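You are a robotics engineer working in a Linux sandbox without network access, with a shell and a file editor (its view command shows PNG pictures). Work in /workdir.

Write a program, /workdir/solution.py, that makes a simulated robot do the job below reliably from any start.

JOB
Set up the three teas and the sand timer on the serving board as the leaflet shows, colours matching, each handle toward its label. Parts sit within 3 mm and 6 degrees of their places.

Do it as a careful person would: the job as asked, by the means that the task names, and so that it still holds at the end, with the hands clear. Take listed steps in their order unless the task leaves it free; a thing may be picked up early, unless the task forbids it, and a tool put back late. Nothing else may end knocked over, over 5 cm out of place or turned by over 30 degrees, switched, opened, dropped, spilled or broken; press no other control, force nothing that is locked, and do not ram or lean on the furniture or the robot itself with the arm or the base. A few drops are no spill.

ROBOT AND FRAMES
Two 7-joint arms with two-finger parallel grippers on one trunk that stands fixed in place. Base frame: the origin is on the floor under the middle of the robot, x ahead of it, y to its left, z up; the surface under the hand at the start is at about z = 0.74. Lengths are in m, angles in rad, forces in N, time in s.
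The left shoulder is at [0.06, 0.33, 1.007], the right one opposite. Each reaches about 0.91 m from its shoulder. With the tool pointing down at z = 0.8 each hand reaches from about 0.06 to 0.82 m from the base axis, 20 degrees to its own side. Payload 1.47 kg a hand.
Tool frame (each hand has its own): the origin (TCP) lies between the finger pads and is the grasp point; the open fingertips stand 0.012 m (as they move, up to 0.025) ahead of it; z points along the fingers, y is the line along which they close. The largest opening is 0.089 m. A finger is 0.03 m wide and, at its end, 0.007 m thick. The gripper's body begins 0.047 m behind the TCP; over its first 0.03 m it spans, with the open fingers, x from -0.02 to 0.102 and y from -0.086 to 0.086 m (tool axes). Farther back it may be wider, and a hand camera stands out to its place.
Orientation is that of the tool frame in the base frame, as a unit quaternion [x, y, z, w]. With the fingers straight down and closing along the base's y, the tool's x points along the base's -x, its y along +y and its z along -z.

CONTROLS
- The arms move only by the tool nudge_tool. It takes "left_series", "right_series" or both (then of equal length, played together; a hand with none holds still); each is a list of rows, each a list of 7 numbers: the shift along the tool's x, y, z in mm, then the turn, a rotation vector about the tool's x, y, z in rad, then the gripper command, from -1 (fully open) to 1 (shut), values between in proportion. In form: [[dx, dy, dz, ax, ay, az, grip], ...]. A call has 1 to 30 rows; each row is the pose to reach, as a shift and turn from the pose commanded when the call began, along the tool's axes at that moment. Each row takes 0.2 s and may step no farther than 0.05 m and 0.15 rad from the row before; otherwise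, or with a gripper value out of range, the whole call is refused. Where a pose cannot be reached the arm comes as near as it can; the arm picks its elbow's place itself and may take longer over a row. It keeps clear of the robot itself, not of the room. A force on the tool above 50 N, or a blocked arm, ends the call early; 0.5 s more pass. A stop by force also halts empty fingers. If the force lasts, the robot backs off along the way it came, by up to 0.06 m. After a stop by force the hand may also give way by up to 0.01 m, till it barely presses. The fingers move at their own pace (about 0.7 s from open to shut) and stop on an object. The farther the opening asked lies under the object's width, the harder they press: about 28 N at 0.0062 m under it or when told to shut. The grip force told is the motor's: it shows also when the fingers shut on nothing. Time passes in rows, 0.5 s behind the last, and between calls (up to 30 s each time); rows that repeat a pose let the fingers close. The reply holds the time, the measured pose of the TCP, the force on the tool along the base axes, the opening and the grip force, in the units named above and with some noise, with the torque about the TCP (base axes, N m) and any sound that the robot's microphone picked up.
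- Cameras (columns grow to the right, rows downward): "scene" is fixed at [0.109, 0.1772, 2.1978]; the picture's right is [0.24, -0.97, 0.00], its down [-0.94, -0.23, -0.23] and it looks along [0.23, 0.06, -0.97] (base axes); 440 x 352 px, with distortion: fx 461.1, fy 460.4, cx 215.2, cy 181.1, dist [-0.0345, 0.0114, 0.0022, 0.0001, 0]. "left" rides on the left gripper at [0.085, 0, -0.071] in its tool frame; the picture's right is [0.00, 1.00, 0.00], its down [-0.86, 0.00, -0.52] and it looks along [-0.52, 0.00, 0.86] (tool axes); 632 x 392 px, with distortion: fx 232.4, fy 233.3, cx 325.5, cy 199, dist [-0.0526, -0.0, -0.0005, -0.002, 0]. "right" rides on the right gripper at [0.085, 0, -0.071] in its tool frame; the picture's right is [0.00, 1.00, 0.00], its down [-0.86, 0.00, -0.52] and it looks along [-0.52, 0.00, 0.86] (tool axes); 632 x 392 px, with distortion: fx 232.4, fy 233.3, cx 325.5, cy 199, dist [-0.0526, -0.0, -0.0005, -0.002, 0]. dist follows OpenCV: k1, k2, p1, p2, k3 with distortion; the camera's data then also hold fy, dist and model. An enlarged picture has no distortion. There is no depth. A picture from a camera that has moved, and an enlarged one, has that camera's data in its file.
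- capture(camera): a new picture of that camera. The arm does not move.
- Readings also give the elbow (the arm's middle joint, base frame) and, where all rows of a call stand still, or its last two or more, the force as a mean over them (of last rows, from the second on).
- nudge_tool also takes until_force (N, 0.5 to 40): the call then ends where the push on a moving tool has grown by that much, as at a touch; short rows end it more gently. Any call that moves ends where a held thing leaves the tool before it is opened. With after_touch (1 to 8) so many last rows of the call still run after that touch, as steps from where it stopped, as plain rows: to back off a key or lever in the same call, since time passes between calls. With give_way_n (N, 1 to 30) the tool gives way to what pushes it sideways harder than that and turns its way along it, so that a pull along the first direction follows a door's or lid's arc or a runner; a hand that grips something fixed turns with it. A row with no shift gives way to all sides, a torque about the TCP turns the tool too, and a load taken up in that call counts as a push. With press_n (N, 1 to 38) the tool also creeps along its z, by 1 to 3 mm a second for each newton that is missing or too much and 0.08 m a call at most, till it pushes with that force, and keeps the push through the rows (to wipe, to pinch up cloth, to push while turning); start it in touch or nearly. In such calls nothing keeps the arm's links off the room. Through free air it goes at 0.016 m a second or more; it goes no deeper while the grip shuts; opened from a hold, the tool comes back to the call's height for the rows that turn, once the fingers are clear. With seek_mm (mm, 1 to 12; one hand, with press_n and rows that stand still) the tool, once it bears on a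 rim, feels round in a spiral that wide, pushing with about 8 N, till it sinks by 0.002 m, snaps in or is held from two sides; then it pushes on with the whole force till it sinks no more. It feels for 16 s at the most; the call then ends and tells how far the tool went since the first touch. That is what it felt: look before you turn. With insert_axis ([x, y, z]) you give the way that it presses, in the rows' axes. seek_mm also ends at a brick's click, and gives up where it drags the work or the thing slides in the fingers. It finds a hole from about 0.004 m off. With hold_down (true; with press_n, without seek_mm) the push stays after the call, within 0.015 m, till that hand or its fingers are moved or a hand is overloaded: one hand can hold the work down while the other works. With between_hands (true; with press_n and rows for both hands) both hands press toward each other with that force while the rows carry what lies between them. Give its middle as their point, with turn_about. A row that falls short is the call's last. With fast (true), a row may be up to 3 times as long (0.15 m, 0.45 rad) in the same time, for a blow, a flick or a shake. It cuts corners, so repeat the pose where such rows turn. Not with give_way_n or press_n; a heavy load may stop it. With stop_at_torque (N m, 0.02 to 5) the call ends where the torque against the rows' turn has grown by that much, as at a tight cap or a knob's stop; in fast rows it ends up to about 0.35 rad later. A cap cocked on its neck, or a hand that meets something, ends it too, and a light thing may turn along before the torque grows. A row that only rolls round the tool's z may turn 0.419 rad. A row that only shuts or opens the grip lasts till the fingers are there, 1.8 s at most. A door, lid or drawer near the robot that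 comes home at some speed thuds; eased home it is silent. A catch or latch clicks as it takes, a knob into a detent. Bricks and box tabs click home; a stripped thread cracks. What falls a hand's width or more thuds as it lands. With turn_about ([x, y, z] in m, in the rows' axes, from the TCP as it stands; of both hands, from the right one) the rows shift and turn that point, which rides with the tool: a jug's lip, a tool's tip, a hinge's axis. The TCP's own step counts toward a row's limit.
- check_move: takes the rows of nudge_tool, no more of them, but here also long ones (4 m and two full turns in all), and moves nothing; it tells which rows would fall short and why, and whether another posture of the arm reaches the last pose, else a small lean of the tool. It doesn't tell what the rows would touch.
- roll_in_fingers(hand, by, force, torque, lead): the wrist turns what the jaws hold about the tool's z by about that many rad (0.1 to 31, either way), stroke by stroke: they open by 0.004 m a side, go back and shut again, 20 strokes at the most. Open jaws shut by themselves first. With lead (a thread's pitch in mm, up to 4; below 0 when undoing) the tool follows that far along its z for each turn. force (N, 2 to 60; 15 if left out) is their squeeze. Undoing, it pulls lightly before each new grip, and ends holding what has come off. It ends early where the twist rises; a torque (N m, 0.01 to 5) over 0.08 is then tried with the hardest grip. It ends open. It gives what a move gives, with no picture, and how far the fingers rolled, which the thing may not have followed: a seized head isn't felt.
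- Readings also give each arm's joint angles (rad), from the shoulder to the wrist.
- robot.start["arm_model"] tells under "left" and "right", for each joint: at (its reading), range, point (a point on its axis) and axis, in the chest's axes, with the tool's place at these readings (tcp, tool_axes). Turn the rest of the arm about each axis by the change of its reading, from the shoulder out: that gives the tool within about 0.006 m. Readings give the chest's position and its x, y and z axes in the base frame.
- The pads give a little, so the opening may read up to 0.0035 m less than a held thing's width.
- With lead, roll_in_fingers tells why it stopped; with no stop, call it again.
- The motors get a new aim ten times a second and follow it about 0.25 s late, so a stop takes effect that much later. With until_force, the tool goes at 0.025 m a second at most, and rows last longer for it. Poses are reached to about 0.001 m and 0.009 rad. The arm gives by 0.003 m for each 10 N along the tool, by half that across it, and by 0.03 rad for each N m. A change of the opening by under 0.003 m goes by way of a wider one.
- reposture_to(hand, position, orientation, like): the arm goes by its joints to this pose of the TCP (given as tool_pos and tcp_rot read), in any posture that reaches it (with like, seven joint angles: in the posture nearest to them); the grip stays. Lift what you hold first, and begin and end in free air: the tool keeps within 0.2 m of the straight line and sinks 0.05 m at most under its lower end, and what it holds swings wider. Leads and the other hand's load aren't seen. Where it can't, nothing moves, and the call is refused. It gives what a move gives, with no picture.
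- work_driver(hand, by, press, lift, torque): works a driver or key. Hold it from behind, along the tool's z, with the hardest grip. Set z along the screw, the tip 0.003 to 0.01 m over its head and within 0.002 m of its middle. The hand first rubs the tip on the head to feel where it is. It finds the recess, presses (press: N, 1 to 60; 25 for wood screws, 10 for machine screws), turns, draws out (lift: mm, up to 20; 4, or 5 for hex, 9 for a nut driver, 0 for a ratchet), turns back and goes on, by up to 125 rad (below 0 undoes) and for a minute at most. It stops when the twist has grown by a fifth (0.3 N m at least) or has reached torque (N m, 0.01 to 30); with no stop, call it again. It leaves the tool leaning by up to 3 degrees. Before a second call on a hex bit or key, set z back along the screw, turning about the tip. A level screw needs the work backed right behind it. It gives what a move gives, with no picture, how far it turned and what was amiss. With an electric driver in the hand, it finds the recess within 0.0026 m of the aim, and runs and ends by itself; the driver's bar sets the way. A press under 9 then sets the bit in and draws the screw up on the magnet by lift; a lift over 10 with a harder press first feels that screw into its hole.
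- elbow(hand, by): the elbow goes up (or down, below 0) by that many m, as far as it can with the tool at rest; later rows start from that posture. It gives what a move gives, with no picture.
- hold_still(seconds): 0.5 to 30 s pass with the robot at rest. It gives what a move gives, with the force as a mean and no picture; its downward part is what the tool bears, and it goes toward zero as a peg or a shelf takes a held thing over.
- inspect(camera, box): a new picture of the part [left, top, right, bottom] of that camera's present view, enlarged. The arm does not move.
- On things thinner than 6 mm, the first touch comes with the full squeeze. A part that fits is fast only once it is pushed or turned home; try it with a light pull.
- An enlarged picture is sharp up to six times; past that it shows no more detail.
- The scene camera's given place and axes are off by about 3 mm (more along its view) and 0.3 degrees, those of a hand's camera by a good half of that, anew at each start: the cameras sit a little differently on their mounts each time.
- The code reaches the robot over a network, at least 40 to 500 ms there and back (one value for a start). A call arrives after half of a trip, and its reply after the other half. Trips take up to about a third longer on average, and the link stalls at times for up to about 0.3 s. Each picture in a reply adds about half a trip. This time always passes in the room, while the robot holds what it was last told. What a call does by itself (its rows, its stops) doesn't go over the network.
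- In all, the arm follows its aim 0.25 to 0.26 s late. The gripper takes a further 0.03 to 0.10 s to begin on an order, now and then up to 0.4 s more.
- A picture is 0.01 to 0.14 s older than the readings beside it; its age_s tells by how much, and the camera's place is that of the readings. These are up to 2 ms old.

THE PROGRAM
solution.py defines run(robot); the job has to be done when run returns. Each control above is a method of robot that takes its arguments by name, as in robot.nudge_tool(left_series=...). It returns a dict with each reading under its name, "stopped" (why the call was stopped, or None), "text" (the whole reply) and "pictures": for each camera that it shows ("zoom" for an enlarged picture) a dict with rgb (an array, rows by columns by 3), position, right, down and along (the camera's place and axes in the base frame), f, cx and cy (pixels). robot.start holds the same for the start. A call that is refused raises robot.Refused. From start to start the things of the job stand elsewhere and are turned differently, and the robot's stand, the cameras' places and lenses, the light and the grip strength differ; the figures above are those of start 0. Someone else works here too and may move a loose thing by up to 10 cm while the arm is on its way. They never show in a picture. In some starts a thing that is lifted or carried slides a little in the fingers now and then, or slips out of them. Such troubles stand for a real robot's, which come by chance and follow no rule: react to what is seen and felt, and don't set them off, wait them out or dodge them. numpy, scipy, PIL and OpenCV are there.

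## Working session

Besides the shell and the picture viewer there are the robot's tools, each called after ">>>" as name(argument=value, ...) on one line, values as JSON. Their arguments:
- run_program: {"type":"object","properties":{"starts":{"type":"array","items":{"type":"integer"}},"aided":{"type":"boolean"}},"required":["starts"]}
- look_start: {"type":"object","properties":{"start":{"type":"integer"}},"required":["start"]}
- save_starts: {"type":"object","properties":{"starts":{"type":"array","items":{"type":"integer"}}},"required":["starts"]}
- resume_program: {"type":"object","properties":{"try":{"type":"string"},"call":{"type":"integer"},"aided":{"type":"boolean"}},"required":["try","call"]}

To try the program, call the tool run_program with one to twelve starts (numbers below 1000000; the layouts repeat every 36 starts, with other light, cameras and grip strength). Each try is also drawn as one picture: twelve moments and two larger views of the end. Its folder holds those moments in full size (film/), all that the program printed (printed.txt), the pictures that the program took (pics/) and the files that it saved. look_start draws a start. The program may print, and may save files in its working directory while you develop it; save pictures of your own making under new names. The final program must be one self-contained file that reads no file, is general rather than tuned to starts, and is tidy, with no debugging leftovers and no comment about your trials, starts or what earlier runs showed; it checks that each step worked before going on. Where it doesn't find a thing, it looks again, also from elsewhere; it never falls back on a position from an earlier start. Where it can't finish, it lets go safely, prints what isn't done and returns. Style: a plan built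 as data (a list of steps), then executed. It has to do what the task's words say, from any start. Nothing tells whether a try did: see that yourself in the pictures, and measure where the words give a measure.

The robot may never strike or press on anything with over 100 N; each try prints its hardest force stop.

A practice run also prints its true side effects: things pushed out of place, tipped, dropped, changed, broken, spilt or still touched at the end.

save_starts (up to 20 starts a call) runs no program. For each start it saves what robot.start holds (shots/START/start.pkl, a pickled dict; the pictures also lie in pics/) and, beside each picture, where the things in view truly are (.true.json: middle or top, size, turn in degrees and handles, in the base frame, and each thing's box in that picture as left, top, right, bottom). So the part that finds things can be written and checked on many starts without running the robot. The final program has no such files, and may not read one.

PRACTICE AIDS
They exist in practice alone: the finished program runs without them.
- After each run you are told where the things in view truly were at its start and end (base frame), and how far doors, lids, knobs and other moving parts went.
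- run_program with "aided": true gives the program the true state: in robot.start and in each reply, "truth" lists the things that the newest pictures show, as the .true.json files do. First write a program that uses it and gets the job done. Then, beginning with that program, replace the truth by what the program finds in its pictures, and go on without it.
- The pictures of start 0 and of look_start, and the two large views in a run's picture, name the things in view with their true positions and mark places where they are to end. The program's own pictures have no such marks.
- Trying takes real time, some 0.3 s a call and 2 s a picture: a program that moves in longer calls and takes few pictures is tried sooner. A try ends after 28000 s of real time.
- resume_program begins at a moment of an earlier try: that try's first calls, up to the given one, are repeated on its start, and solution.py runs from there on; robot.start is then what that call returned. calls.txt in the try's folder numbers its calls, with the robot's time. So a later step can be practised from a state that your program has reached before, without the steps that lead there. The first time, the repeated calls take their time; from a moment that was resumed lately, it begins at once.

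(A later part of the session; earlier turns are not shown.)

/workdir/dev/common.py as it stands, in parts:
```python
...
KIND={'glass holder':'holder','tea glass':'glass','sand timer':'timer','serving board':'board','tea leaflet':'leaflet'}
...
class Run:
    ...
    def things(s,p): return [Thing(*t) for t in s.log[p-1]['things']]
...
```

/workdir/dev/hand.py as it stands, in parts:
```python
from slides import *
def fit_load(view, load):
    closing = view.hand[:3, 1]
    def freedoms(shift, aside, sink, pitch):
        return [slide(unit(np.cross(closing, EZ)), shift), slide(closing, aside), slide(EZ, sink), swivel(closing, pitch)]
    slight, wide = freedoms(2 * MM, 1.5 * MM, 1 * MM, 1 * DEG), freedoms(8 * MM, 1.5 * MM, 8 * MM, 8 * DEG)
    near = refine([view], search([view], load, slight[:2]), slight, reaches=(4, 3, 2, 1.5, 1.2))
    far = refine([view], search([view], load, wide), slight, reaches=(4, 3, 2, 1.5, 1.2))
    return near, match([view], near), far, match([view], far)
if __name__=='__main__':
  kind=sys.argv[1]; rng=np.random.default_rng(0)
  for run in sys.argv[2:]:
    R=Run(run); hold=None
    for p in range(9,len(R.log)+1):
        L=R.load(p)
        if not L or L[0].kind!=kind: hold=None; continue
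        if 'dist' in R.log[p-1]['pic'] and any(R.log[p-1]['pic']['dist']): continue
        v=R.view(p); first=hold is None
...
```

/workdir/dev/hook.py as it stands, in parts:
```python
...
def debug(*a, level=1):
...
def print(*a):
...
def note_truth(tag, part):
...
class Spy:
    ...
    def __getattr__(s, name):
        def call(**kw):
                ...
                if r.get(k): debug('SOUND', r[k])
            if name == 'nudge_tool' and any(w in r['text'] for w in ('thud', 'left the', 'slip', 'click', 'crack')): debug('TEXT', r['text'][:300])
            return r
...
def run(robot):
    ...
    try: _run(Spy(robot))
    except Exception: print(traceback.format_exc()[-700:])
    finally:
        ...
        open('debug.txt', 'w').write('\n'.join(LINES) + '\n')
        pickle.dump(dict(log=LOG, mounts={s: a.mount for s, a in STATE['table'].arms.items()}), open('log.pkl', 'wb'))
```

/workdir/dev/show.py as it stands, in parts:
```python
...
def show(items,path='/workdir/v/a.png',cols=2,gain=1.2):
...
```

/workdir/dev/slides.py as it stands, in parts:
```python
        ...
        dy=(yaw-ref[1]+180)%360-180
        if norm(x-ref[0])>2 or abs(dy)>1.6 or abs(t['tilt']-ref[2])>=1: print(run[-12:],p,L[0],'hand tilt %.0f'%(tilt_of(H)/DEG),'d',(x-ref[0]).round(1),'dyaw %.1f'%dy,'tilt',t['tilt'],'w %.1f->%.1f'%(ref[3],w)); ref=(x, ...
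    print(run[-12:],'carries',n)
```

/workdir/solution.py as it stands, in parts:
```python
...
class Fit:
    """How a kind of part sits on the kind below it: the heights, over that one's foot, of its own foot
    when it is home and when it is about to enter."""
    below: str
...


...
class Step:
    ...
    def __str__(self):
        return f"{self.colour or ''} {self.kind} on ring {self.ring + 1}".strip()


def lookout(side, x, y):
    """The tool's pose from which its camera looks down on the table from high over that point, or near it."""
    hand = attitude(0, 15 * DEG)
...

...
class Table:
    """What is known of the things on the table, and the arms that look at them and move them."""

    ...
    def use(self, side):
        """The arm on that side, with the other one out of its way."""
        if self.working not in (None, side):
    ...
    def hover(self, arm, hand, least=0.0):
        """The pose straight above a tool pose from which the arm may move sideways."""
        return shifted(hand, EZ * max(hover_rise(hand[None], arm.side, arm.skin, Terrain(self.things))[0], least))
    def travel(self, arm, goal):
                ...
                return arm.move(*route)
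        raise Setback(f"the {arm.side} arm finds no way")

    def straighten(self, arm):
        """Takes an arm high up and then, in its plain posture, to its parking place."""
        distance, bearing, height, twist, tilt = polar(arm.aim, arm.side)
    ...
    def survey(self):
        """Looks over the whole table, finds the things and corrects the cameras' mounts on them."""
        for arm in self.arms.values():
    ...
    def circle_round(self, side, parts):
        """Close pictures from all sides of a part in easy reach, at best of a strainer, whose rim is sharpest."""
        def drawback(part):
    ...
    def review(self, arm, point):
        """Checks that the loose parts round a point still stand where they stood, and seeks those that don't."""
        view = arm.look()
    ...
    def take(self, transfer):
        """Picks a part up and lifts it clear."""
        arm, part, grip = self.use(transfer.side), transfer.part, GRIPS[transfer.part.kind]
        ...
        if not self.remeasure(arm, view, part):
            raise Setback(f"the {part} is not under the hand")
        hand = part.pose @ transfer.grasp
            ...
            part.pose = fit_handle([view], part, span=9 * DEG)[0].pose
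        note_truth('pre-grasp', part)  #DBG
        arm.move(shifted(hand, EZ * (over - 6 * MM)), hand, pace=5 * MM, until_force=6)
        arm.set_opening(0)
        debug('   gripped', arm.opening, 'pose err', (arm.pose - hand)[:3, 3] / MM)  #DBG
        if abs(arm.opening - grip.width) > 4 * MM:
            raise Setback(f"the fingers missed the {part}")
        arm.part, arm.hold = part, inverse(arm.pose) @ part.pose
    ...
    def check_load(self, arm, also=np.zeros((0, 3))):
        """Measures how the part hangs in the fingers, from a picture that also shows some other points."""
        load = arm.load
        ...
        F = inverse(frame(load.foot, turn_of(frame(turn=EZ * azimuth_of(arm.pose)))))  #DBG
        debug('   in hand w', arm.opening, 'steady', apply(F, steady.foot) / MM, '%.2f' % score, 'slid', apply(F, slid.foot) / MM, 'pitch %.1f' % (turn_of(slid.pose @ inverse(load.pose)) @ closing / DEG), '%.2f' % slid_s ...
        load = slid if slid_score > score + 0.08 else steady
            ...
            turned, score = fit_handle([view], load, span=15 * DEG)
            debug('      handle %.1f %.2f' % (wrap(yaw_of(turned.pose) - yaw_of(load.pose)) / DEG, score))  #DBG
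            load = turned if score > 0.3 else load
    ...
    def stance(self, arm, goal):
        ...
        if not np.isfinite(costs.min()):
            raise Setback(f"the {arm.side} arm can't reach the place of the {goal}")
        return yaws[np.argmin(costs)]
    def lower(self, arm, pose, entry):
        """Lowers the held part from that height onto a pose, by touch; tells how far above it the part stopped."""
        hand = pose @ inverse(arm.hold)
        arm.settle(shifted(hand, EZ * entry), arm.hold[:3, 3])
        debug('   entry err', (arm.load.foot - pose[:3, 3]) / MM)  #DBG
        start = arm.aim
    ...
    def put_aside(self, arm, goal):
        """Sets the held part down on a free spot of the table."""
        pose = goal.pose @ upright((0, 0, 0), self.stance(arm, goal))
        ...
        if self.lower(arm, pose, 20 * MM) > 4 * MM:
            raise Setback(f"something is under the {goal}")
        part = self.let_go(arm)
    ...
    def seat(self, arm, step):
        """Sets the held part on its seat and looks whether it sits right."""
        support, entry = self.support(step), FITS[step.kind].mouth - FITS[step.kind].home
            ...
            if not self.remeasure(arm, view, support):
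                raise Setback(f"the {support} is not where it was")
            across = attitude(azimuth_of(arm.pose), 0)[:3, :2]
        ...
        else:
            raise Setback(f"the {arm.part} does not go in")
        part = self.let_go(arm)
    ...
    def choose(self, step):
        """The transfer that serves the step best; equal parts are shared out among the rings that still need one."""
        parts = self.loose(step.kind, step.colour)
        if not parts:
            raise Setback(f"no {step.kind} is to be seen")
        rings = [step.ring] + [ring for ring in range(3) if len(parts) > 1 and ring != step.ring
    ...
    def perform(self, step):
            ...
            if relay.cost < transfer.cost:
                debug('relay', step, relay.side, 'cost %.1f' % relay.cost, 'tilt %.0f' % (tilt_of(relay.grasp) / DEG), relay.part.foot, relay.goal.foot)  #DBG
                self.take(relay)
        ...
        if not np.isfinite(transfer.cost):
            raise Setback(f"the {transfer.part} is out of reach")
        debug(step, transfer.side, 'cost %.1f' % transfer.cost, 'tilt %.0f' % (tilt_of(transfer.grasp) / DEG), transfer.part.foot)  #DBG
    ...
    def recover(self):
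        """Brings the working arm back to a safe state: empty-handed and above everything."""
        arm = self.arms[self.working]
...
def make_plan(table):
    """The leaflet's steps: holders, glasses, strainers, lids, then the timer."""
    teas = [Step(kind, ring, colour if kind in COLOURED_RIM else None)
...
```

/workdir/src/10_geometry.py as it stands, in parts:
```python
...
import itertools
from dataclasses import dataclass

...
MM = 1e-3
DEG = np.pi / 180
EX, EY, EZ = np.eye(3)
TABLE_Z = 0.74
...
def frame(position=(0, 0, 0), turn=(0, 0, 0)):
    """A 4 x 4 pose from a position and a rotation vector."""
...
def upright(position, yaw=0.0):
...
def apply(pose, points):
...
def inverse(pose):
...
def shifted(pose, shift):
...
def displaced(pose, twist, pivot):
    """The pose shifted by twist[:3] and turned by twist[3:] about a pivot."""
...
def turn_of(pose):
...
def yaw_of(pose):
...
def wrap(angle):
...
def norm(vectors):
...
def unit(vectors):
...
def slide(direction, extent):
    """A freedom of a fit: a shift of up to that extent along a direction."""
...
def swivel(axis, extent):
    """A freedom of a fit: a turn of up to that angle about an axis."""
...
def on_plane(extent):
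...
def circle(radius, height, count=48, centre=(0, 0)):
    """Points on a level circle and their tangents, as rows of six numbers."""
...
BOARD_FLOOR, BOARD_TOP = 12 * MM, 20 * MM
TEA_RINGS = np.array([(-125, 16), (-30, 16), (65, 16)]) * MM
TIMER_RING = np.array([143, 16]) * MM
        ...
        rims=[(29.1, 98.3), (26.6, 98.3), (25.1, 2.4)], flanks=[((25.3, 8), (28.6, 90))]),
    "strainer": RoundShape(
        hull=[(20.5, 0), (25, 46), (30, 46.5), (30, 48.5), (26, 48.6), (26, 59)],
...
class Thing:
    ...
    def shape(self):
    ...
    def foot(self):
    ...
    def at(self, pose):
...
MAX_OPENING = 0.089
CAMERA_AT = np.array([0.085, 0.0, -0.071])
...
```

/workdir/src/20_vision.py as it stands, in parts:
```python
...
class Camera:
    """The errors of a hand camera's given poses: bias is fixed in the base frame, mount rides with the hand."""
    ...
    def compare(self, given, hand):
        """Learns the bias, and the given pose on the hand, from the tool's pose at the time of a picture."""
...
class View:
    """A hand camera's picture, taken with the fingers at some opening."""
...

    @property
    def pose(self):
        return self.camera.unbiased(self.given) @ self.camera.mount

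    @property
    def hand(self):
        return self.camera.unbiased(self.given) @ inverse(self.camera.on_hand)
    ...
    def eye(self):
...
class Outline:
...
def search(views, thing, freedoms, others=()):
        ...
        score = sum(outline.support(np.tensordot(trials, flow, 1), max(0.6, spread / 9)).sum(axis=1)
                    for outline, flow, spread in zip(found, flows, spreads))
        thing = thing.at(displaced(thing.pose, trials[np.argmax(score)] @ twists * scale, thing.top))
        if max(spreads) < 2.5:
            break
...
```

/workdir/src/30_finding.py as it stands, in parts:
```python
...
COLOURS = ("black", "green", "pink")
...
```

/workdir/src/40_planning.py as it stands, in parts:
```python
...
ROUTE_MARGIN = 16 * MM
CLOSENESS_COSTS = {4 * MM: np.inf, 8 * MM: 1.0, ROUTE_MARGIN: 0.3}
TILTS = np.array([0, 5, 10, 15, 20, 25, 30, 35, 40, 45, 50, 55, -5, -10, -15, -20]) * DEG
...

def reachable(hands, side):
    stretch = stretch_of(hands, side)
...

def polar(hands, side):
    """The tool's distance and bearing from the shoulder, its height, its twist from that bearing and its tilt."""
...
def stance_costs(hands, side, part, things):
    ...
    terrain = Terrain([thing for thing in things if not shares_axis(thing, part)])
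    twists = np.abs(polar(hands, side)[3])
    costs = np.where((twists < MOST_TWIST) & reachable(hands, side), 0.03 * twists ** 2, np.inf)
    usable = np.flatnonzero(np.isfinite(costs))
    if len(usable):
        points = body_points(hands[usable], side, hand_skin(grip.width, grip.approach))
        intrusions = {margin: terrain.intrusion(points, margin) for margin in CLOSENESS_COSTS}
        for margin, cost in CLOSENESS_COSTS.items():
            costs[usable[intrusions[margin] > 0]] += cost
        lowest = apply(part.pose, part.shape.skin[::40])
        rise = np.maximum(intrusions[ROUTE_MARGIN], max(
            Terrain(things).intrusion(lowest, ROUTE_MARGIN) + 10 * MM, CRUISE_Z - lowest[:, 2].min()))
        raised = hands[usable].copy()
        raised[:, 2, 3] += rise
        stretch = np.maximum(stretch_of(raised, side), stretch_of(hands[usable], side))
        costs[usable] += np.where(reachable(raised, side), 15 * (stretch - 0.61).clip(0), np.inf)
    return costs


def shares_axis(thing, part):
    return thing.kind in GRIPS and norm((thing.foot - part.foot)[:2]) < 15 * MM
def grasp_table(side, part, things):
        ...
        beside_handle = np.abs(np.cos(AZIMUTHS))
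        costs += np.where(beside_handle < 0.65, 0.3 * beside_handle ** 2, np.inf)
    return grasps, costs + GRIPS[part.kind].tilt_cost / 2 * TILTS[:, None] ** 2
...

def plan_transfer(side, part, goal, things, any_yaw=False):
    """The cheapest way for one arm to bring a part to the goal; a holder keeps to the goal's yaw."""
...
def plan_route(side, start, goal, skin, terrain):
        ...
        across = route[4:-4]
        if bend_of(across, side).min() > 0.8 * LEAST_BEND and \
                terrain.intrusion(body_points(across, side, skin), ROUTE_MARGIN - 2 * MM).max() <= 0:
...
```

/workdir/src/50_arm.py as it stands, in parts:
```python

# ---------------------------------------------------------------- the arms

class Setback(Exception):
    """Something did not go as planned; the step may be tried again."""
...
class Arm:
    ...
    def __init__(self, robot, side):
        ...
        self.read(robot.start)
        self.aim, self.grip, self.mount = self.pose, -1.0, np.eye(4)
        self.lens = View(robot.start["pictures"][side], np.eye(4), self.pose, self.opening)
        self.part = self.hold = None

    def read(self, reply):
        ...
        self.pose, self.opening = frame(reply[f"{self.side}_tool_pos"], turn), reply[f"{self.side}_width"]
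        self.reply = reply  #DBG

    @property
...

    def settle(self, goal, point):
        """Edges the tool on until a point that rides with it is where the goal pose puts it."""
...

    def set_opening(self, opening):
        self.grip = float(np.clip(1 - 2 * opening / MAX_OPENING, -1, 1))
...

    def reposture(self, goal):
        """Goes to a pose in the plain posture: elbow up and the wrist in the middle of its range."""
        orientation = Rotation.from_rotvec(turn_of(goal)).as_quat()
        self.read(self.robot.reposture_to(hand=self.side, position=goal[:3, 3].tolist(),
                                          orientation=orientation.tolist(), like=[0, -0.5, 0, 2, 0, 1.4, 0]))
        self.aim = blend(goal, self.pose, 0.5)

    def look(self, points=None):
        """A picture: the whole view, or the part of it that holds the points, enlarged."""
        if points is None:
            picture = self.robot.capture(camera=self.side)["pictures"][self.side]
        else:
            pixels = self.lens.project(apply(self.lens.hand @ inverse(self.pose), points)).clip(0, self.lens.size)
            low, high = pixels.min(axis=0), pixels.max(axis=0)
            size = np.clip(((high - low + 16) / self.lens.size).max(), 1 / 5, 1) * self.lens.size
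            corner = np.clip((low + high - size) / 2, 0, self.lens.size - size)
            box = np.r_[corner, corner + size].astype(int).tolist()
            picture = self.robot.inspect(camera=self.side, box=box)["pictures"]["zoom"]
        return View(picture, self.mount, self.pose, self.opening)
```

```bash
cd /workdir
python - <<'E'
p='src/20_vision.py'; s=open(p).read()
s=s.replace('''                    for outline, flow, spread in zip(found, flows, spreads))
        thing = thing.at(displaced(thing.pose, trials[np.argmax(score)] @ twists * scale, thing.top))''','''                    for outline, flow, spread in zip(found, flows, spreads))
        best = trials[np.argmax(score * (1 - 0.03 * norm(trials) ** 2))]
        thing = thing.at(displaced(thing.pose, best @ twists * scale, thing.top))''')
s+='''

def fit_load(view, load):
    """A held part fitted to a picture; it may have slid along the pads, or turned between them."""
    closing = view.hand[:3, 1]

    def freedoms(along, sinking, pitching):
        return [slide(unit(np.cross(closing, EZ)), along), slide(closing, MM), slide(EZ, sinking),
                swivel(closing, pitching)]

    slight = freedoms(2 * MM, MM, DEG)
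    near, far = [refine([view], search([view], load, searched), slight, reaches=(4, 3, 2, 1.5, 1.2))
                 for searched in (slight[:2], freedoms(8 * MM, 8 * MM, 8 * DEG))]
    load = far if match([view], far) > match([view], near) + 0.12 else near
    return load, match([view], load)
'''
open(p,'w').write(s)

p='src/40_planning.py'; s=open(p).read()
s=s.replace('''CLOSENESS_COSTS = {4 * MM: np.inf, 8 * MM: 1.0, ROUTE_MARGIN: 0.3}''','''LAST_RESORT = 10.0
CLOSENESS_COSTS = {2 * MM: np.inf, 4 * MM: LAST_RESORT, 8 * MM: 1.0, ROUTE_MARGIN: 0.3}''')
a=s.index('def reachable'); b=s.index('def polar')
s=s[:a]+'''def strain_of(hands, side):
    """What tool poses cost for lying near, or a little beyond, the limits that the arm is kept within."""
    stretch, twist = stretch_of(hands, side), np.abs(polar(hands, side)[3])
    excess = np.max([(stretch - WRIST_REACH) / (8 * MM), (WRIST_NEAREST - stretch) / (15 * MM),
                     (LEAST_BEND - bend_of(hands, side)) / (7 * DEG), (twist - MOST_TWIST) / (12 * DEG)], axis=0)
    ease = 0.03 * twist ** 2 + 15 * (stretch - 0.61).clip(0)
    return np.where(excess < 1, ease + LAST_RESORT * (excess > 0.1), np.inf)


'''+s[b:]
s=s.replace('''    twists = np.abs(polar(hands, side)[3])
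    costs = np.where((twists < MOST_TWIST) & reachable(hands, side), 0.03 * twists ** 2, np.inf)
    usable = np.flatnonzero(np.isfinite(costs))
''','''    costs = strain_of(hands, side)
    usable = np.flatnonzero(np.isfinite(costs))
''')
a=s.index('        for margin, cost in CLOSENESS_COSTS.items():'); b=s.index('def shares_axis')
s=s[:a]+'''        lowest = apply(part.pose, part.shape.skin[::40])
        rise = max(Terrain(things).intrusion(lowest, ROUTE_MARGIN) + 10 * MM, CRUISE_Z - lowest[:, 2].min())
        raised = hands[usable].copy()
        raised[:, 2, 3] += np.maximum(intrusions[ROUTE_MARGIN], rise)
        costs[usable] = np.maximum(costs[usable], strain_of(raised, side))
        for margin, cost in CLOSENESS_COSTS.items():
            costs[usable[intrusions[margin] > 0]] += cost
    return costs


'''+s[b:]
s=s.replace('def plan_transfer(side, part, goal, things, any_yaw=False):','def plan_transfer(side, part, goal, things):')
s=s.replace("0.3 * beside_handle ** 2","0.6 * beside_handle ** 2")
s=s.replace("> 0.8 * LEAST_BEND and","> 0.6 * LEAST_BEND and")
open(p,'w').write(s)

p='src/50_arm.py'; s=open(p).read()
s=s.replace('''        self.aim, self.grip, self.mount = self.pose, -1.0, np.eye(4)
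        self.lens = View(robot.start["pictures"][side], np.eye(4), self.pose, self.opening)
''','''        self.aim, self.grip, self.camera = self.pose, -1.0, Camera()
        self.lens = View(robot.start["pictures"][side], Camera(), self.opening)
''')
s=s.replace('''        self.reply = reply  #DBG
''','''        self.joints = reply[f"{self.side}_joint angles"]
        self.reply = reply  #DBG
''')
a=s.index('    def settle'); b=s.index('    def set_opening')
s=s[:a]+'''    def sink_to(self, goal, point):
        """Comes down on a pose in small steps, steering a point that rides with the tool onto its plumb line."""
        self.move(shifted(goal, EZ * 8 * MM), pace=5 * MM, until_force=TOUCH)
        for height in np.array([8, 6, 4, 2]) * MM:
            here, there = apply(self.pose, point), apply(shifted(goal, EZ * height), point)
            error = np.r_[there - here, turn_of(goal @ inverse(self.pose))]
            debug('      settle', error[:3] / MM, error[3:] / DEG, level=2)  #DBG
            if not self.follow([shifted(displaced(self.aim, 0.5 * error, here), -EZ * 2 * MM)], until_force=TOUCH):
                break

'''+s[b:]
a=s.index('    def reposture'); b=s.index('    def look')
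s=s[:a]+'''    def reposture(self, goal):
        """Goes to a pose in the plain posture: the elbow up, in the upright plane through the wrist."""
        _, bearing, _, twist, _ = polar(goal, self.side)
        sign = np.sign(SHOULDERS[self.side][1])
        _, lean, swing, elbow, _, wrist, _ = self.joints
        like = [-sign * bearing, lean * np.cos(swing), 0, elbow, 0, abs(wrist), sign * twist]
        orientation = Rotation.from_rotvec(turn_of(goal)).as_quat()
        try:
            self.read(self.robot.reposture_to(hand=self.side, position=goal[:3, 3].tolist(),
                                              orientation=orientation.tolist(), like=[*map(float, like)]))
        except self.robot.Refused as refusal:
            raise Setback(f"the {self.side} arm can't change its posture") from refusal
        self.aim = blend(goal, self.pose, 0.5)

    def cruise(self, route):
        """Follows a route through free air, in legs between which the elbow's drift is taken back."""
        change = np.abs(polar(route[-1], self.side) - polar(self.aim, self.side))
        for leg in np.array_split(route, int((change / (0.25, 0.8, 1, 0.8, 0.6)).max()) + 1):
            if not self.can_follow(leg[::-3][::-1]):
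                raise Setback(f"the {self.side} arm can't follow its route")
            self.move(*leg)
            if abs(self.joints[2]) > 18 * DEG:
                self.reposture(self.aim)

'''+s[b:]
s=s.replace('''        return View(picture, self.mount, self.pose, self.opening)''','''        view = View(picture, self.camera, self.opening)
        self.camera.compare(view.given, self.pose)
        self.pose = view.hand
        return view''')
s=s.replace('''class Setback(Exception):''','''TOUCH = 3


class Setback(Exception):''')
s=s.replace("# ---------------------------------------------------------------- the arms\n\nTOUCH","# ---------------------------------------------------------------- the arms\n\nTOUCH")
open(p,'w').write(s)
E
cat > src/60_job.py <<'E'


# ---------------------------------------------------------------- the job

@dataclass(frozen=True)
class Fit:
    """How a kind of part sits on the kind below it: the heights, over that one's foot, of its own foot
    when it is home and when it is about to enter, and how far off the middle it may be aimed."""
    below: str
    home: float
    mouth: float
    play: float = 0.0


FITS = {"holder": Fit("board", BOARD_FLOOR, 19 * MM), "timer": Fit("board", BOARD_FLOOR, 20.5 * MM),
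        "glass": Fit("holder", 16 * MM, 64 * MM, 0.6 * MM), "strainer": Fit("glass", 53 * MM, 98 * MM, 0.7 * MM),
        "lid": Fit("strainer", 52 * MM, 59 * MM, 0.2 * MM)}
RINGS = np.vstack([TEA_RINGS, TIMER_RING])
PARTS = [("holder", None)] * 3 + [("glass", None)] * 3 + [("timer", None)] + \
    list(itertools.product(("strainer", "lid"), COLOURS))
LOOKOUT_Z = 1.24
LOOKOUTS = {"left": [(0.46, 0.3), (0.76, 0.3), (0.73, 0.58), (0.46, 0.6)],
            "right": [(0.46, -0.3), (0.76, -0.3), (0.72, -0.02), (0.46, 0.0)]}
OTHER_ANGLES = [(0.0, 0.0), (0.07, 0.12), (-0.07, -0.1)]
PARKING = {"left": (0.36, 0.58), "right": (0.36, -0.58)}
NUDGES = np.array([(0, 0), (0, 0), (0.9, 0), (-0.9, 0), (0, 0.9), (0, -0.9), (1.8, 0), (-1.8, 0)]) * MM
MOST_OFFSET, MOST_TURN = 2.6 * MM, 3 * DEG
ATTEMPTS = 6


@dataclass(frozen=True)
class Step:
    """One part goes to its seat on one ring of the board."""
    kind: str
    ring: int
    colour: str | None = None

    def __str__(self):
        return f"{self.colour or ''} {self.kind} on ring {self.ring + 1}".strip()


def lookout(side, x, y):
    """The tool's pose from which its camera looks down on the table from high over that point, or near it."""
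    hand = attitude(0, 15 * DEG)
    return from_polar(side, *polar(shifted(hand, np.array([x, y, LOOKOUT_Z]) - apply(hand, CAMERA_AT)), side))


def around(point, radius, high=0.0):
    return np.vstack([circle(radius, z, 12)[:, :3] for z in (0, high)]) + point


class Table:
    """What is known of the things on the table, and the arms that look at them and move them."""

    def __init__(self, robot):
        self.arms = {side: Arm(robot, side) for side in SHOULDERS}
        self.things, self.seated = [], {}
        self.board = self.outline = self.labels = self.working = None

    def others(self, *things):
        return [thing for thing in self.things if thing not in things]

    def loose(self):
        return [thing for thing in self.others(*self.seated.values()) if thing.kind in GRIPS]

    def missing(self):
        """The kind and colour of each part that is neither known to be on the table nor in a hand."""
        known = self.things + [arm.part for arm in self.arms.values() if arm.part]
        return list((Counter(PARTS) - Counter((thing.kind, thing.colour) for thing in known)).elements())

    def support(self, step):
        below = FITS[step.kind].below
        return self.board if below == "board" else self.seated[below, step.ring]

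    def place(self, step):
        """The step's part as it should sit when the job is done."""
        height, below = 0.0, step.kind
        while below != "board":
            height, below = height + FITS[below].home, FITS[below].below
        return Thing(step.kind, self.board.pose @ frame((*RINGS[step.ring], height)), step.colour)

    def goal(self, step):
        """The step's part as near to its place as the part below it allows."""
        place, support, fitting = self.place(step), self.support(step), FITS[step.kind]
        astray = (apply(support.pose, EZ * fitting.mouth) - place.foot) * (1, 1, 0) * (support is not self.board)
        return place.at(shifted(place.pose, unit(astray) * max(norm(astray) - fitting.play, 0)))

    # Moving about

    def use(self, side):
        """The arm on that side, with the other one out of its way."""
        if self.working not in (None, side):
            self.park()
        self.working = side
        return self.arms[side]

    def park(self):
        self.travel(self.arms[self.working], lookout(self.working, *PARKING[self.working]))

    def hover(self, arm, hand):
        """The pose straight above a tool pose from which the arm may move sideways."""
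        return shifted(hand, EZ * hover_rise(hand[None], arm.side, arm.skin, Terrain(self.things))[0])

    def near_hover(self, arm, hand):
        """A hovering pose within reach, above a tool pose or drawn in from it."""
        for _ in range(3):
            hand = from_polar(arm.side, *polar(self.hover(arm, hand), arm.side))
        return hand

    def rise(self, arm):
        arm.move(self.hover(arm, arm.aim), pace=0.02)

    def travel(self, arm, goal):
        """Moves over the things to a hovering pose."""
        route = plan_route(arm.side, arm.aim, goal, arm.skin, Terrain(self.things))
        if not route:
            raise Setback(f"the {arm.side} arm finds no way")
        arm.cruise(route)

    def straighten(self, arm):
        """Takes an arm high up and then, in its plain posture, to its parking place."""
        distance, bearing, height, twist, tilt = polar(arm.aim, arm.side)
        arm.follow([from_polar(arm.side, distance, bearing, z, twist, tilt) for z in np.linspace(height, 1.15, 6)])
        arm.reposture(lookout(arm.side, *PARKING[arm.side]))

    # Looking

    def survey(self):
        """Looks over the whole table, finds the things and corrects the cameras' mounts on them."""
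        for arm in self.arms.values():
            self.straighten(arm)
        for shift in OTHER_ANGLES:
            views = self.overview("left", shift) + self.overview("right", shift)
            chart = Chart(views, TABLE_AREA)
            self.things = [find_board(chart), find_leaflet(chart)]
            if all(self.things):
                break
            self.things = []
        else:
            raise Setback("the board and the leaflet are not both to be seen")
        self.board = self.things[0]
        self.things += find_parts(chart, PARTS, self.things)
        debug('found', len(self.things))  #DBG
        self.seek_everywhere(OTHER_ANGLES[1:])
        landmarks = [thing for thing in self.things if thing.kind in ("strainer", "lid", "glass")]
        close = self.circle_round("right", landmarks) + self.circle_round("left", landmarks)
        for _ in range(2):
            calibrate([arm.camera for arm in self.arms.values()], views + close, landmarks, self.things)
        for thing in self.others(*landmarks):
            thing.pose = fit(best_views(views, thing), thing, on_plane(5 * MM), self.others(thing))[0].pose
        for arm in self.arms.values(): debug('mount', arm.camera.mount[:3, 3] / MM, turn_of(arm.camera.mount) / DEG)  #DBG
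        self.labels = label_colours(best_views(views, self.board), self.board)
        points = np.vstack([apply(thing.pose, thing.shape.skin[::50]) for thing in self.things])
        self.outline = cv2.convexHull(points[:, :2].astype(np.float32))

    def overview(self, side, shift):
        arm, views = self.use(side), []
        for x, y in np.add(LOOKOUTS[side], shift):
            self.travel(arm, lookout(side, x, y))
            views.append(arm.look(around((x + 0.14, y, TABLE_Z), 0.31)))
        return views

    def circle_round(self, side, parts):
        """Close pictures from all sides of a part in easy reach, at best of a strainer, whose rim is sharpest."""
        def drawback(part):
            return 5 * (polar(part.pose, side)[0] - 0.52) ** 2 + (0 if part.kind == "strainer" else 0.1)

        arm, views = self.use(side), []
        for part in sorted(parts, key=drawback)[:3]:
            bearing, sightings = polar(part.pose, side)[1], 0
            for twist, aside in ((-120, 0), (0, 0.11), (0, -0.11), (120, 0)):
                hand = self.near_hover(arm, shifted(attitude(bearing + twist * DEG, 0), part.top) @ frame(EY * aside))
                if strain_of(hand, side) < LAST_RESORT:
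                    self.travel(arm, hand)
                    views.append(arm.look(around(part.foot, part.shape.radius + 0.01, part.shape.height)))
                    sightings += sighting(views[-1], part, self.things) is not None
            if sightings >= 3:
                break
        return views

    def screens(self, arm, thing):
        """The things that may hide a thing from an arm's camera."""
        return self.others(thing) + ([arm.load] if arm.part else [])

    def share_seen(self, arm, view, thing):
        return Outline(view, thing, self.screens(arm, thing)).share

    def move_board(self, pose):
        """Notes a new pose for the board, and for what sits on it."""
        change = pose @ inverse(self.board.pose)
        for thing in [self.board, *self.seated.values()]:
            thing.pose = change @ thing.pose

    def remeasure(self, arm, view, thing):
        """Updates a thing's pose from a picture; tells whether it still shows about there."""
        screens = self.screens(arm, thing)
        fitted, score = fit([view], thing, on_plane(4 * MM) + [swivel(EZ, DEG)] * (thing is self.board), screens)
        debug('     ', thing, 'moved', (fitted.foot - thing.foot)[:2] / MM, 'score %.2f share %.2f' % (score, self.share_seen(arm, view, thing)), level=1 if score < .5 else 2)  #DBG
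        if score < LEAST_MATCH:
            return False
        if thing is self.board:
            self.move_board(fitted.pose)
        else:
            thing.pose = fitted.pose
        return True

    def review(self, arm, point):
        """Checks that the loose parts round a point still stand where they stood, and seeks those that don't."""
        view = arm.look()
        moved = [part for part in self.loose() if norm((part.foot - point)[:2]) < 0.22
                 and self.share_seen(arm, view, part) > 0.7 and not self.remeasure(arm, view, part)]
        if moved:
            self.things = self.others(*moved)
            self.seek(arm, moved[0].foot)
            raise Setback(f"the {moved[0]} is not where it was")

    def look_down(self, arm, point, radius):
        """A chart of the table round a point, from two pictures taken high above it."""
        views = []
        for aside in (-0.06, 0.06):
            self.travel(arm, lookout(arm.side, max(point[0] - 0.08, 0.4), point[1] + aside))
            views.append(arm.look(around((*point[:2], TABLE_Z), radius)))
        return Chart(views, point[:2] + [[-radius], [radius]])

    def seek(self, arm, point):
        """Looks for the missing parts round a point."""
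        found = find_parts(self.look_down(arm, point, 0.2), self.missing(), self.things)
        debug('   seek', self.missing(), point, [f.foot for f in found])  #DBG
        self.things += found

    def seek_everywhere(self, shifts):
        """Looks over the whole table, from other angles each time, as long as parts are missing."""
        for shift in shifts:
            if self.missing():
                debug('   seek everywhere', self.missing())  #DBG
                views = self.overview("left", shift) + self.overview("right", shift)
                self.things += find_parts(Chart(views, TABLE_AREA), self.missing(), self.things)

    def seek_board(self, arm):
        """Finds the board anew, and forgets the seated parts that no longer show on it."""
        chart = self.look_down(arm, self.board.foot, 0.32)
        board = find_board(chart)
        if board:
            self.move_board(board.pose)
        for key, part in reversed(list(self.seated.items())):
            covered = any(shares_axis(other, part) and other.foot[2] > part.foot[2] for other in self.things)
            if not covered and fit(chart.views, part, on_plane(4 * MM), self.others(part))[1] < LEAST_MATCH:
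                self.things.remove(self.seated.pop(key))
        debug('   seek board', board and board.foot, self.missing())  #DBG

    # Taking and setting down

    def take(self, transfer):
        """Picks a part up and lifts it clear."""
        arm, part, grip = self.use(transfer.side), transfer.part, GRIPS[transfer.part.kind]
        arm.set_opening(grip.approach)
        self.travel(arm, self.hover(arm, part.pose @ transfer.grasp))
        self.review(arm, part.foot)
        over = grip.high - grip.low + 12 * MM
        arm.move(shifted(part.pose @ transfer.grasp, EZ * over), pace=0.01, until_force=2 * TOUCH)
        view = arm.look(apply(part.pose, part.shape.skin[::20]))
        if not self.remeasure(arm, view, part):
            self.things.remove(part)
            self.rise(arm)
            self.seek(arm, part.foot)
            raise Setback(f"the {part} is not under the hand")
        hand = part.pose @ transfer.grasp
        part.pose = with_handle(view, part).pose
        note_truth('pre-grasp', part)  #DBG
        arm.move(shifted(hand, EZ * (over - 6 * MM)), hand, pace=5 * MM, until_force=2 * TOUCH)
        arm.set_opening(0)
        debug('   gripped', arm.opening, 'pose err', (arm.pose - hand)[:3, 3] / MM)  #DBG
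        if abs(arm.opening - grip.width) > 4 * MM:
            raise Setback(f"the fingers missed the {part}")
        arm.part, arm.hold = part, inverse(arm.pose) @ part.pose
        arm.hold[1, 3] = 0
        self.things.remove(part)
        self.rise(arm)
        self.check_load(arm)
        return arm

    def check_load(self, arm, also=np.zeros((0, 3))):
        """Measures how the part hangs in the fingers, from a picture that also shows some other points."""
        if arm.lost_load:
            raise Setback(f"the {arm.part} slipped out of the fingers")
        view = arm.look(np.vstack([also, apply(arm.load.pose, arm.part.shape.skin[::20])]))
        load, score = fit_load(view, arm.load)
        debug('   in hand w', arm.opening, apply(inverse(frame(arm.load.foot, EZ * azimuth_of(arm.pose))), load.foot) / MM, 'pitch %.1f' % (turn_of(load.pose @ inverse(arm.load.pose)) @ arm.pose[:3, 1] / DEG), '%.2f' % score)  #DBG
        if score > 0.3:
            arm.hold = inverse(arm.pose) @ with_handle(view, load).pose
        note_truth('in hand', arm.load)  #DBG
        return view

    def stance(self, arm, goal, any_yaw):
        """The turn about its axis with which the held part is best set down at the goal."""
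        turns = np.array([upright((0, 0, 0), yaw) for yaw in (AZIMUTHS if any_yaw else [0])])
        costs = stance_costs(goal.pose @ turns @ inverse(arm.hold), arm.side, goal, self.things)
        if not np.isfinite(costs.min()):
            raise Setback(f"the {arm.side} arm can't reach the place of the {goal}")
        return turns[np.argmin(costs)]

    def lower(self, arm, pose, entry):
        """Lowers the held part from that height onto a pose, by touch; tells how far above it the part stopped."""
        arm.sink_to(shifted(pose @ inverse(arm.hold), EZ * entry), arm.hold[:3, 3])
        debug('   entry err', (arm.load.foot - pose[:3, 3]) / MM)  #DBG
        start = arm.aim
        if entry < 15 * MM or arm.follow([shifted(start, EZ * (5 * MM - entry))], pace=4 * MM, until_force=TOUCH):
            arm.follow([shifted(start, EZ * (-entry - 4 * MM))], pace=1.5 * MM, until_force=TOUCH)
        debug('   touch', (arm.load.foot - pose[:3, 3]) / MM, arm.reply['stopped'] and 'stop')  #DBG
        if arm.lost_load:
            raise Setback(f"the {arm.part} slipped out of the fingers")
        return arm.load.foot[2] - pose[2, 3]

    def let_go(self, arm, height):
        """Opens the fingers round the part, whose foot rests at that height, and rises off it."""
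        part, grip = arm.part, GRIPS[arm.part.kind]
        part.pose = upright((*arm.load.foot[:2], height), yaw_of(arm.load.pose))
        arm.set_opening(grip.release)
        arm.part = None
        self.things.append(part)
        arm.move(shifted(arm.aim, EZ * (grip.high - grip.low + 15 * MM)), pace=8 * MM)
        return part

    def put_aside(self, arm, goal, any_yaw):
        """Sets the held part down on a free spot of the table."""
        pose = goal.pose @ self.stance(arm, goal, any_yaw)
        self.travel(arm, self.hover(arm, pose @ inverse(arm.hold)))
        self.review(arm, goal.foot)
        self.check_load(arm)
        if self.lower(arm, pose, 10 * MM) > 4 * MM:
            raise Setback(f"something is under the {goal}")
        self.let_go(arm, TABLE_Z)
        self.rise(arm)

    def find_seat(self, arm, step, turn):
        """Brings the held part over its seat, after a look at the seat from the side."""
        support = self.support(step)
        hand = self.goal(step).pose @ turn @ inverse(arm.hold)
        aside = hand[:3, 1] * 0.07 * np.sign(hand[:3, 1] @ (arm.pose - hand)[:3, 3])
        for _ in range(2):
            self.travel(arm, self.near_hover(arm, shifted(hand, aside)))
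            view = arm.look(around(self.goal(step).foot, 0.11))
            if self.remeasure(arm, view, self.board) and self.remeasure(arm, view, support):
                return self.travel(arm, self.hover(arm, self.goal(step).pose @ turn @ inverse(arm.hold)))
            aside = -aside
        self.seek_board(arm)
        raise Setback(f"the {support} is not where it was")

    def seat(self, arm, step):
        """Sets the held part on its seat and looks whether it sits right."""
        support, entry = self.support(step), FITS[step.kind].mouth - FITS[step.kind].home
        turn = self.stance(arm, self.goal(step), step.kind != "holder")
        self.find_seat(arm, step, turn)
        for nudge in NUDGES:
            goal = self.goal(step)
            arm.move(shifted(goal.pose @ turn @ inverse(arm.hold), EZ * (entry + 18 * MM)), pace=0.015)
            view = self.check_load(arm, around(goal.foot + EZ * entry, 0.04))
            seen = self.share_seen(arm, view, support) > (0.1 if support is self.board else 0.3)
            if seen and not self.remeasure(arm, view, support):
                raise Setback(f"the {support} is not where it was")
            pose = shifted(self.goal(step).pose @ turn, attitude(azimuth_of(arm.pose), 0)[:3, :2] @ nudge)
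            if self.lower(arm, pose, entry + 1.5 * MM) < 2.5 * MM:
                break
        else:
            raise Setback(f"the {arm.part} does not go in")
        part = self.let_go(arm, pose[2, 3])
        right = self.sits_right(arm, step, part)
        self.rise(arm)
        if not right:
            raise Setback(f"the {part} does not sit right")
        self.seated[step.kind, step.ring] = part

    def sits_right(self, arm, step, part):
        """Whether a new picture shows the part at the step's place, a holder with its handle toward the label."""
        view, place = arm.look(around(part.foot, part.shape.radius + 0.03, part.shape.height)), self.place(step)
        seen = self.remeasure(arm, view, part)
        part.pose = with_handle(view, part).pose
        turn = abs(wrap(yaw_of(part.pose) - yaw_of(place.pose))) if part.kind == "holder" else 0
        debug('   seated', seen, 'vs ring', (part.foot - place.foot) / MM, 'turn %.1f' % (turn / DEG))  #DBG
        note_truth('seated', part)  #DBG
        return seen and norm(part.foot - place.foot) < MOST_OFFSET and turn < MOST_TURN

    # Steps

    def choose(self, step):
        """The transfer that serves the step best; equal parts are shared out among the rings that still need one."""
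        if (step.kind, step.colour) in self.missing():
            self.seek_everywhere(OTHER_ANGLES)
        parts = [part for part in self.loose() if (part.kind, part.colour) == (step.kind, step.colour)]
        parts = [part for part in parts if shares_axis(part, self.place(step))] or parts
        if not parts:
            raise Setback(f"no {step.kind} is to be seen")
        steps = [step] + [Step(step.kind, ring) for ring in range(3)
                          if ring != step.ring and (step.kind, ring) not in self.seated][:len(parts) - 1]
        transfers = [[cheapest(plan_transfer(side, part, self.place(each), self.things) for side in self.arms)
                      for part in parts] for each in steps]
        costs = np.minimum([[transfer.cost for transfer in row] for row in transfers], 2 * RELAY_COST)
        return transfers[0][linear_sum_assignment(costs)[1][0]]

    def perform(self, step):
        """Brings the step's part to its seat, by way of a free spot on the table where that is easier."""
        transfer = self.choose(step)
        if transfer.cost > RELAY_COST + 0.3:
            relay = plan_relay(transfer.part, transfer.goal, self.things, self.outline)
            if relay.cost < transfer.cost:
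                debug('relay', step, relay.side, 'cost %.1f' % relay.cost, 'tilt %.0f' % (tilt_of(relay.grasp) / DEG), relay.part.foot, relay.goal.foot)  #DBG
                self.put_aside(self.take(relay), relay.goal, step.kind != "holder")
                transfer = cheapest(plan_transfer(side, relay.part, transfer.goal, self.things) for side in self.arms)
        if not np.isfinite(transfer.cost):
            raise Setback(f"the {transfer.part} is out of reach")
        debug(step, transfer.side, 'cost %.1f' % transfer.cost, 'tilt %.0f' % (tilt_of(transfer.grasp) / DEG), transfer.part.foot)  #DBG
        self.seat(self.take(transfer), step)

    def recover(self, attempt):
        """Brings the working arm back to a safe state: empty-handed and above everything."""
        arm = self.arms[self.working]
        arm.set_opening(0 if arm.part else min(arm.opening + 10 * MM, MAX_OPENING))
        if arm.part and arm.lost_load:
            point, arm.part = arm.load.foot, None
            self.rise(arm)
            self.seek(arm, point)
        elif arm.part:
            self.rise(arm)
            spots = free_spots(self.things, self.outline, [SHOULDERS[arm.side]])
            self.put_aside(arm, arm.part.at(upright(spots[attempt % len(spots)])), True)
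        else:
            self.rise(arm)


def with_handle(view, part):
    """A holder turned a little, to where the picture clearly shows its handle; any other part as it is."""
    if part.kind == "holder":
        turned, score = fit_handle([view], part, span=20 * DEG)
        debug('      handle %.1f %.2f' % (wrap(yaw_of(turned.pose) - yaw_of(part.pose)) / DEG, score))  #DBG
        if score > 0.33:
            return turned
    return part


def make_plan(table):
    """The leaflet's steps: holders, glasses, strainers, lids, then the timer."""
    teas = [Step(kind, ring, colour if kind in COLOURED_RIM else None)
            for kind in ("holder", "glass", "strainer", "lid") for ring, colour in enumerate(table.labels)]
    return teas + [Step("timer", 3)]


def execute(table, plan):
    """Works through the plan, trying a step again after a setback; returns the steps that are not done."""
    setbacks = Counter()
    while (left := [step for step in plan if (step.kind, step.ring) not in table.seated]) \
            and setbacks[left[0]] < ATTEMPTS:
        try:
            table.perform(left[0])
        except Setback as setback:
            print(f"{left[0]}: {setback}")
            setbacks[left[0]] += 1
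            for attempt in range(4):
                try:
                    table.recover(attempt)
                    break
                except Setback as further:
                    print(f"{left[0]}: {further}")
            else:
                break
    return left


def run(robot):
    table = Table(robot)
    table.survey()
    for step in execute(table, make_plan(table)):
        print("not done:", step)
    table.park()
E
python - <<'E'
p='/workdir/src/50_arm.py'; s=open(p).read()
s=s.replace('''    @property
    def skin(self):''','''    @property
    def lost_load(self):
        return self.opening < GRIPS[self.part.kind].width - 8 * MM

    @property
    def skin(self):''')
open(p,'w').write(s)
p='/workdir/src/10_geometry.py'; s=open(p).read()
s=s.replace('from dataclasses','from collections import Counter\nfrom dataclasses')
open(p,'w').write(s)
p='/workdir/dev/hook.py'; s=open(p).read()
s=s.replace('a.mount for s','a.camera.mount for s').replace("print(traceback.format_exc()[-700:])","print(traceback.format_exc()[-400:]); debug(traceback.format_exc())")
s=s.replace("for w in ('thud', 'left the', 'slip', 'click', 'crack')): debug('TEXT', r['text'][:300])","for w in ('thud', 'left the', 'slip', 'click', 'crack')): debug('TEXT', [l for l in r['text'].split('\\n') if not l.startswith(('left_', 'right_', 'clock', 'chest'))])")
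open(p,'w').write(s)
E
sh build.sh hook; grep -n reachable src/*.py; cat dev/t8.py
```

```text
from common import *
SEATZ={'holder':.012,'glass':.025,'strainer':.0765,'lid':.1285,'timer':.012}
for s in map(int,sys.argv[1:]):
    T=true_things(s); b=[t for t in T if t.kind=='board'][0]
    if not any(t.kind=='leaflet' for t in T): T.append(Thing('leaflet',upright([b.foot[0]+.2,b.foot[1],.74],-np.pi/2)))
    table=cv2.convexHull(np.array([t.foot[:2] for t in T],np.float32))
    out=[]; t0=time.time()
    for k in SEATZ:
        for i in range(3 if k!='timer' else 1):
            c=COLOURS[i] if k in COLOURED_RIM else None
            P=[t for t in T if t.kind==k and t.colour==c and t.foot[2]<.745]
            if not P: out.append('-'); continue
            g=Thing(k,b.pose@frame([*(TEA_RINGS[i] if k!='timer' else TIMER_RING),SEATZ[k]]),c)
            tr=cheapest(plan_transfer(sd,p,g,T) for sd in SHOULDERS for p in P); txt=''
            if tr.cost>RELAY_COST+.5:
                r=cheapest(plan_relay(p,g,T,table) for p in P[:1])
                if r.cost<tr.cost:
                    txt='[%.1f]R%s%d>'%(tr.cost,r.side[0],round(tilt_of(r.grasp)/DEG)); r.part.pose=r.goal.pose; tr=cheapest(plan_transfer(sd,r.part,g,T) for sd in SHOULDERS)
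            out.append('%s:%s%s%d(%.1f)'%(k[:2],txt,tr.side[0],round(tilt_of(tr.grasp)/DEG),tr.cost)); tr.part.pose=g.pose
    print(s,'%.0fs'%(time.time()-t0),' '.join(out),flush=True)
```

```bash
cd /workdir; ls; ls runs | tail -20; wc -l src/*.py; cat build.sh
```

```text
build.sh
dev
lay.py
pics
plot.py
reach.py
runs
shots
solution.py
src
start0
v
008_start29
008_start32
008_start33
008_start34
008_start35
008_start6
008_start9
009_start0
010_start0
011_start0
012_start1
012_start13
012_start17
012_start33
012_start34
012_start4
012_start6
012_start9
013_start4
014_start4
  286 src/10_geometry.py
  269 src/20_vision.py
  197 src/30_finding.py
  265 src/40_planning.py
  144 src/50_arm.py
  473 src/60_job.py
 1634 total
cd /workdir
if [ -n "$1" ]; then cat src/*.py > solution.py; for h in "$@"; do cat dev/$h.py >> solution.py; done; else cat src/*.py | grep -v '#DBG' > solution.py; fi
python -c "import ast;ast.parse(open('solution.py').read())"
```

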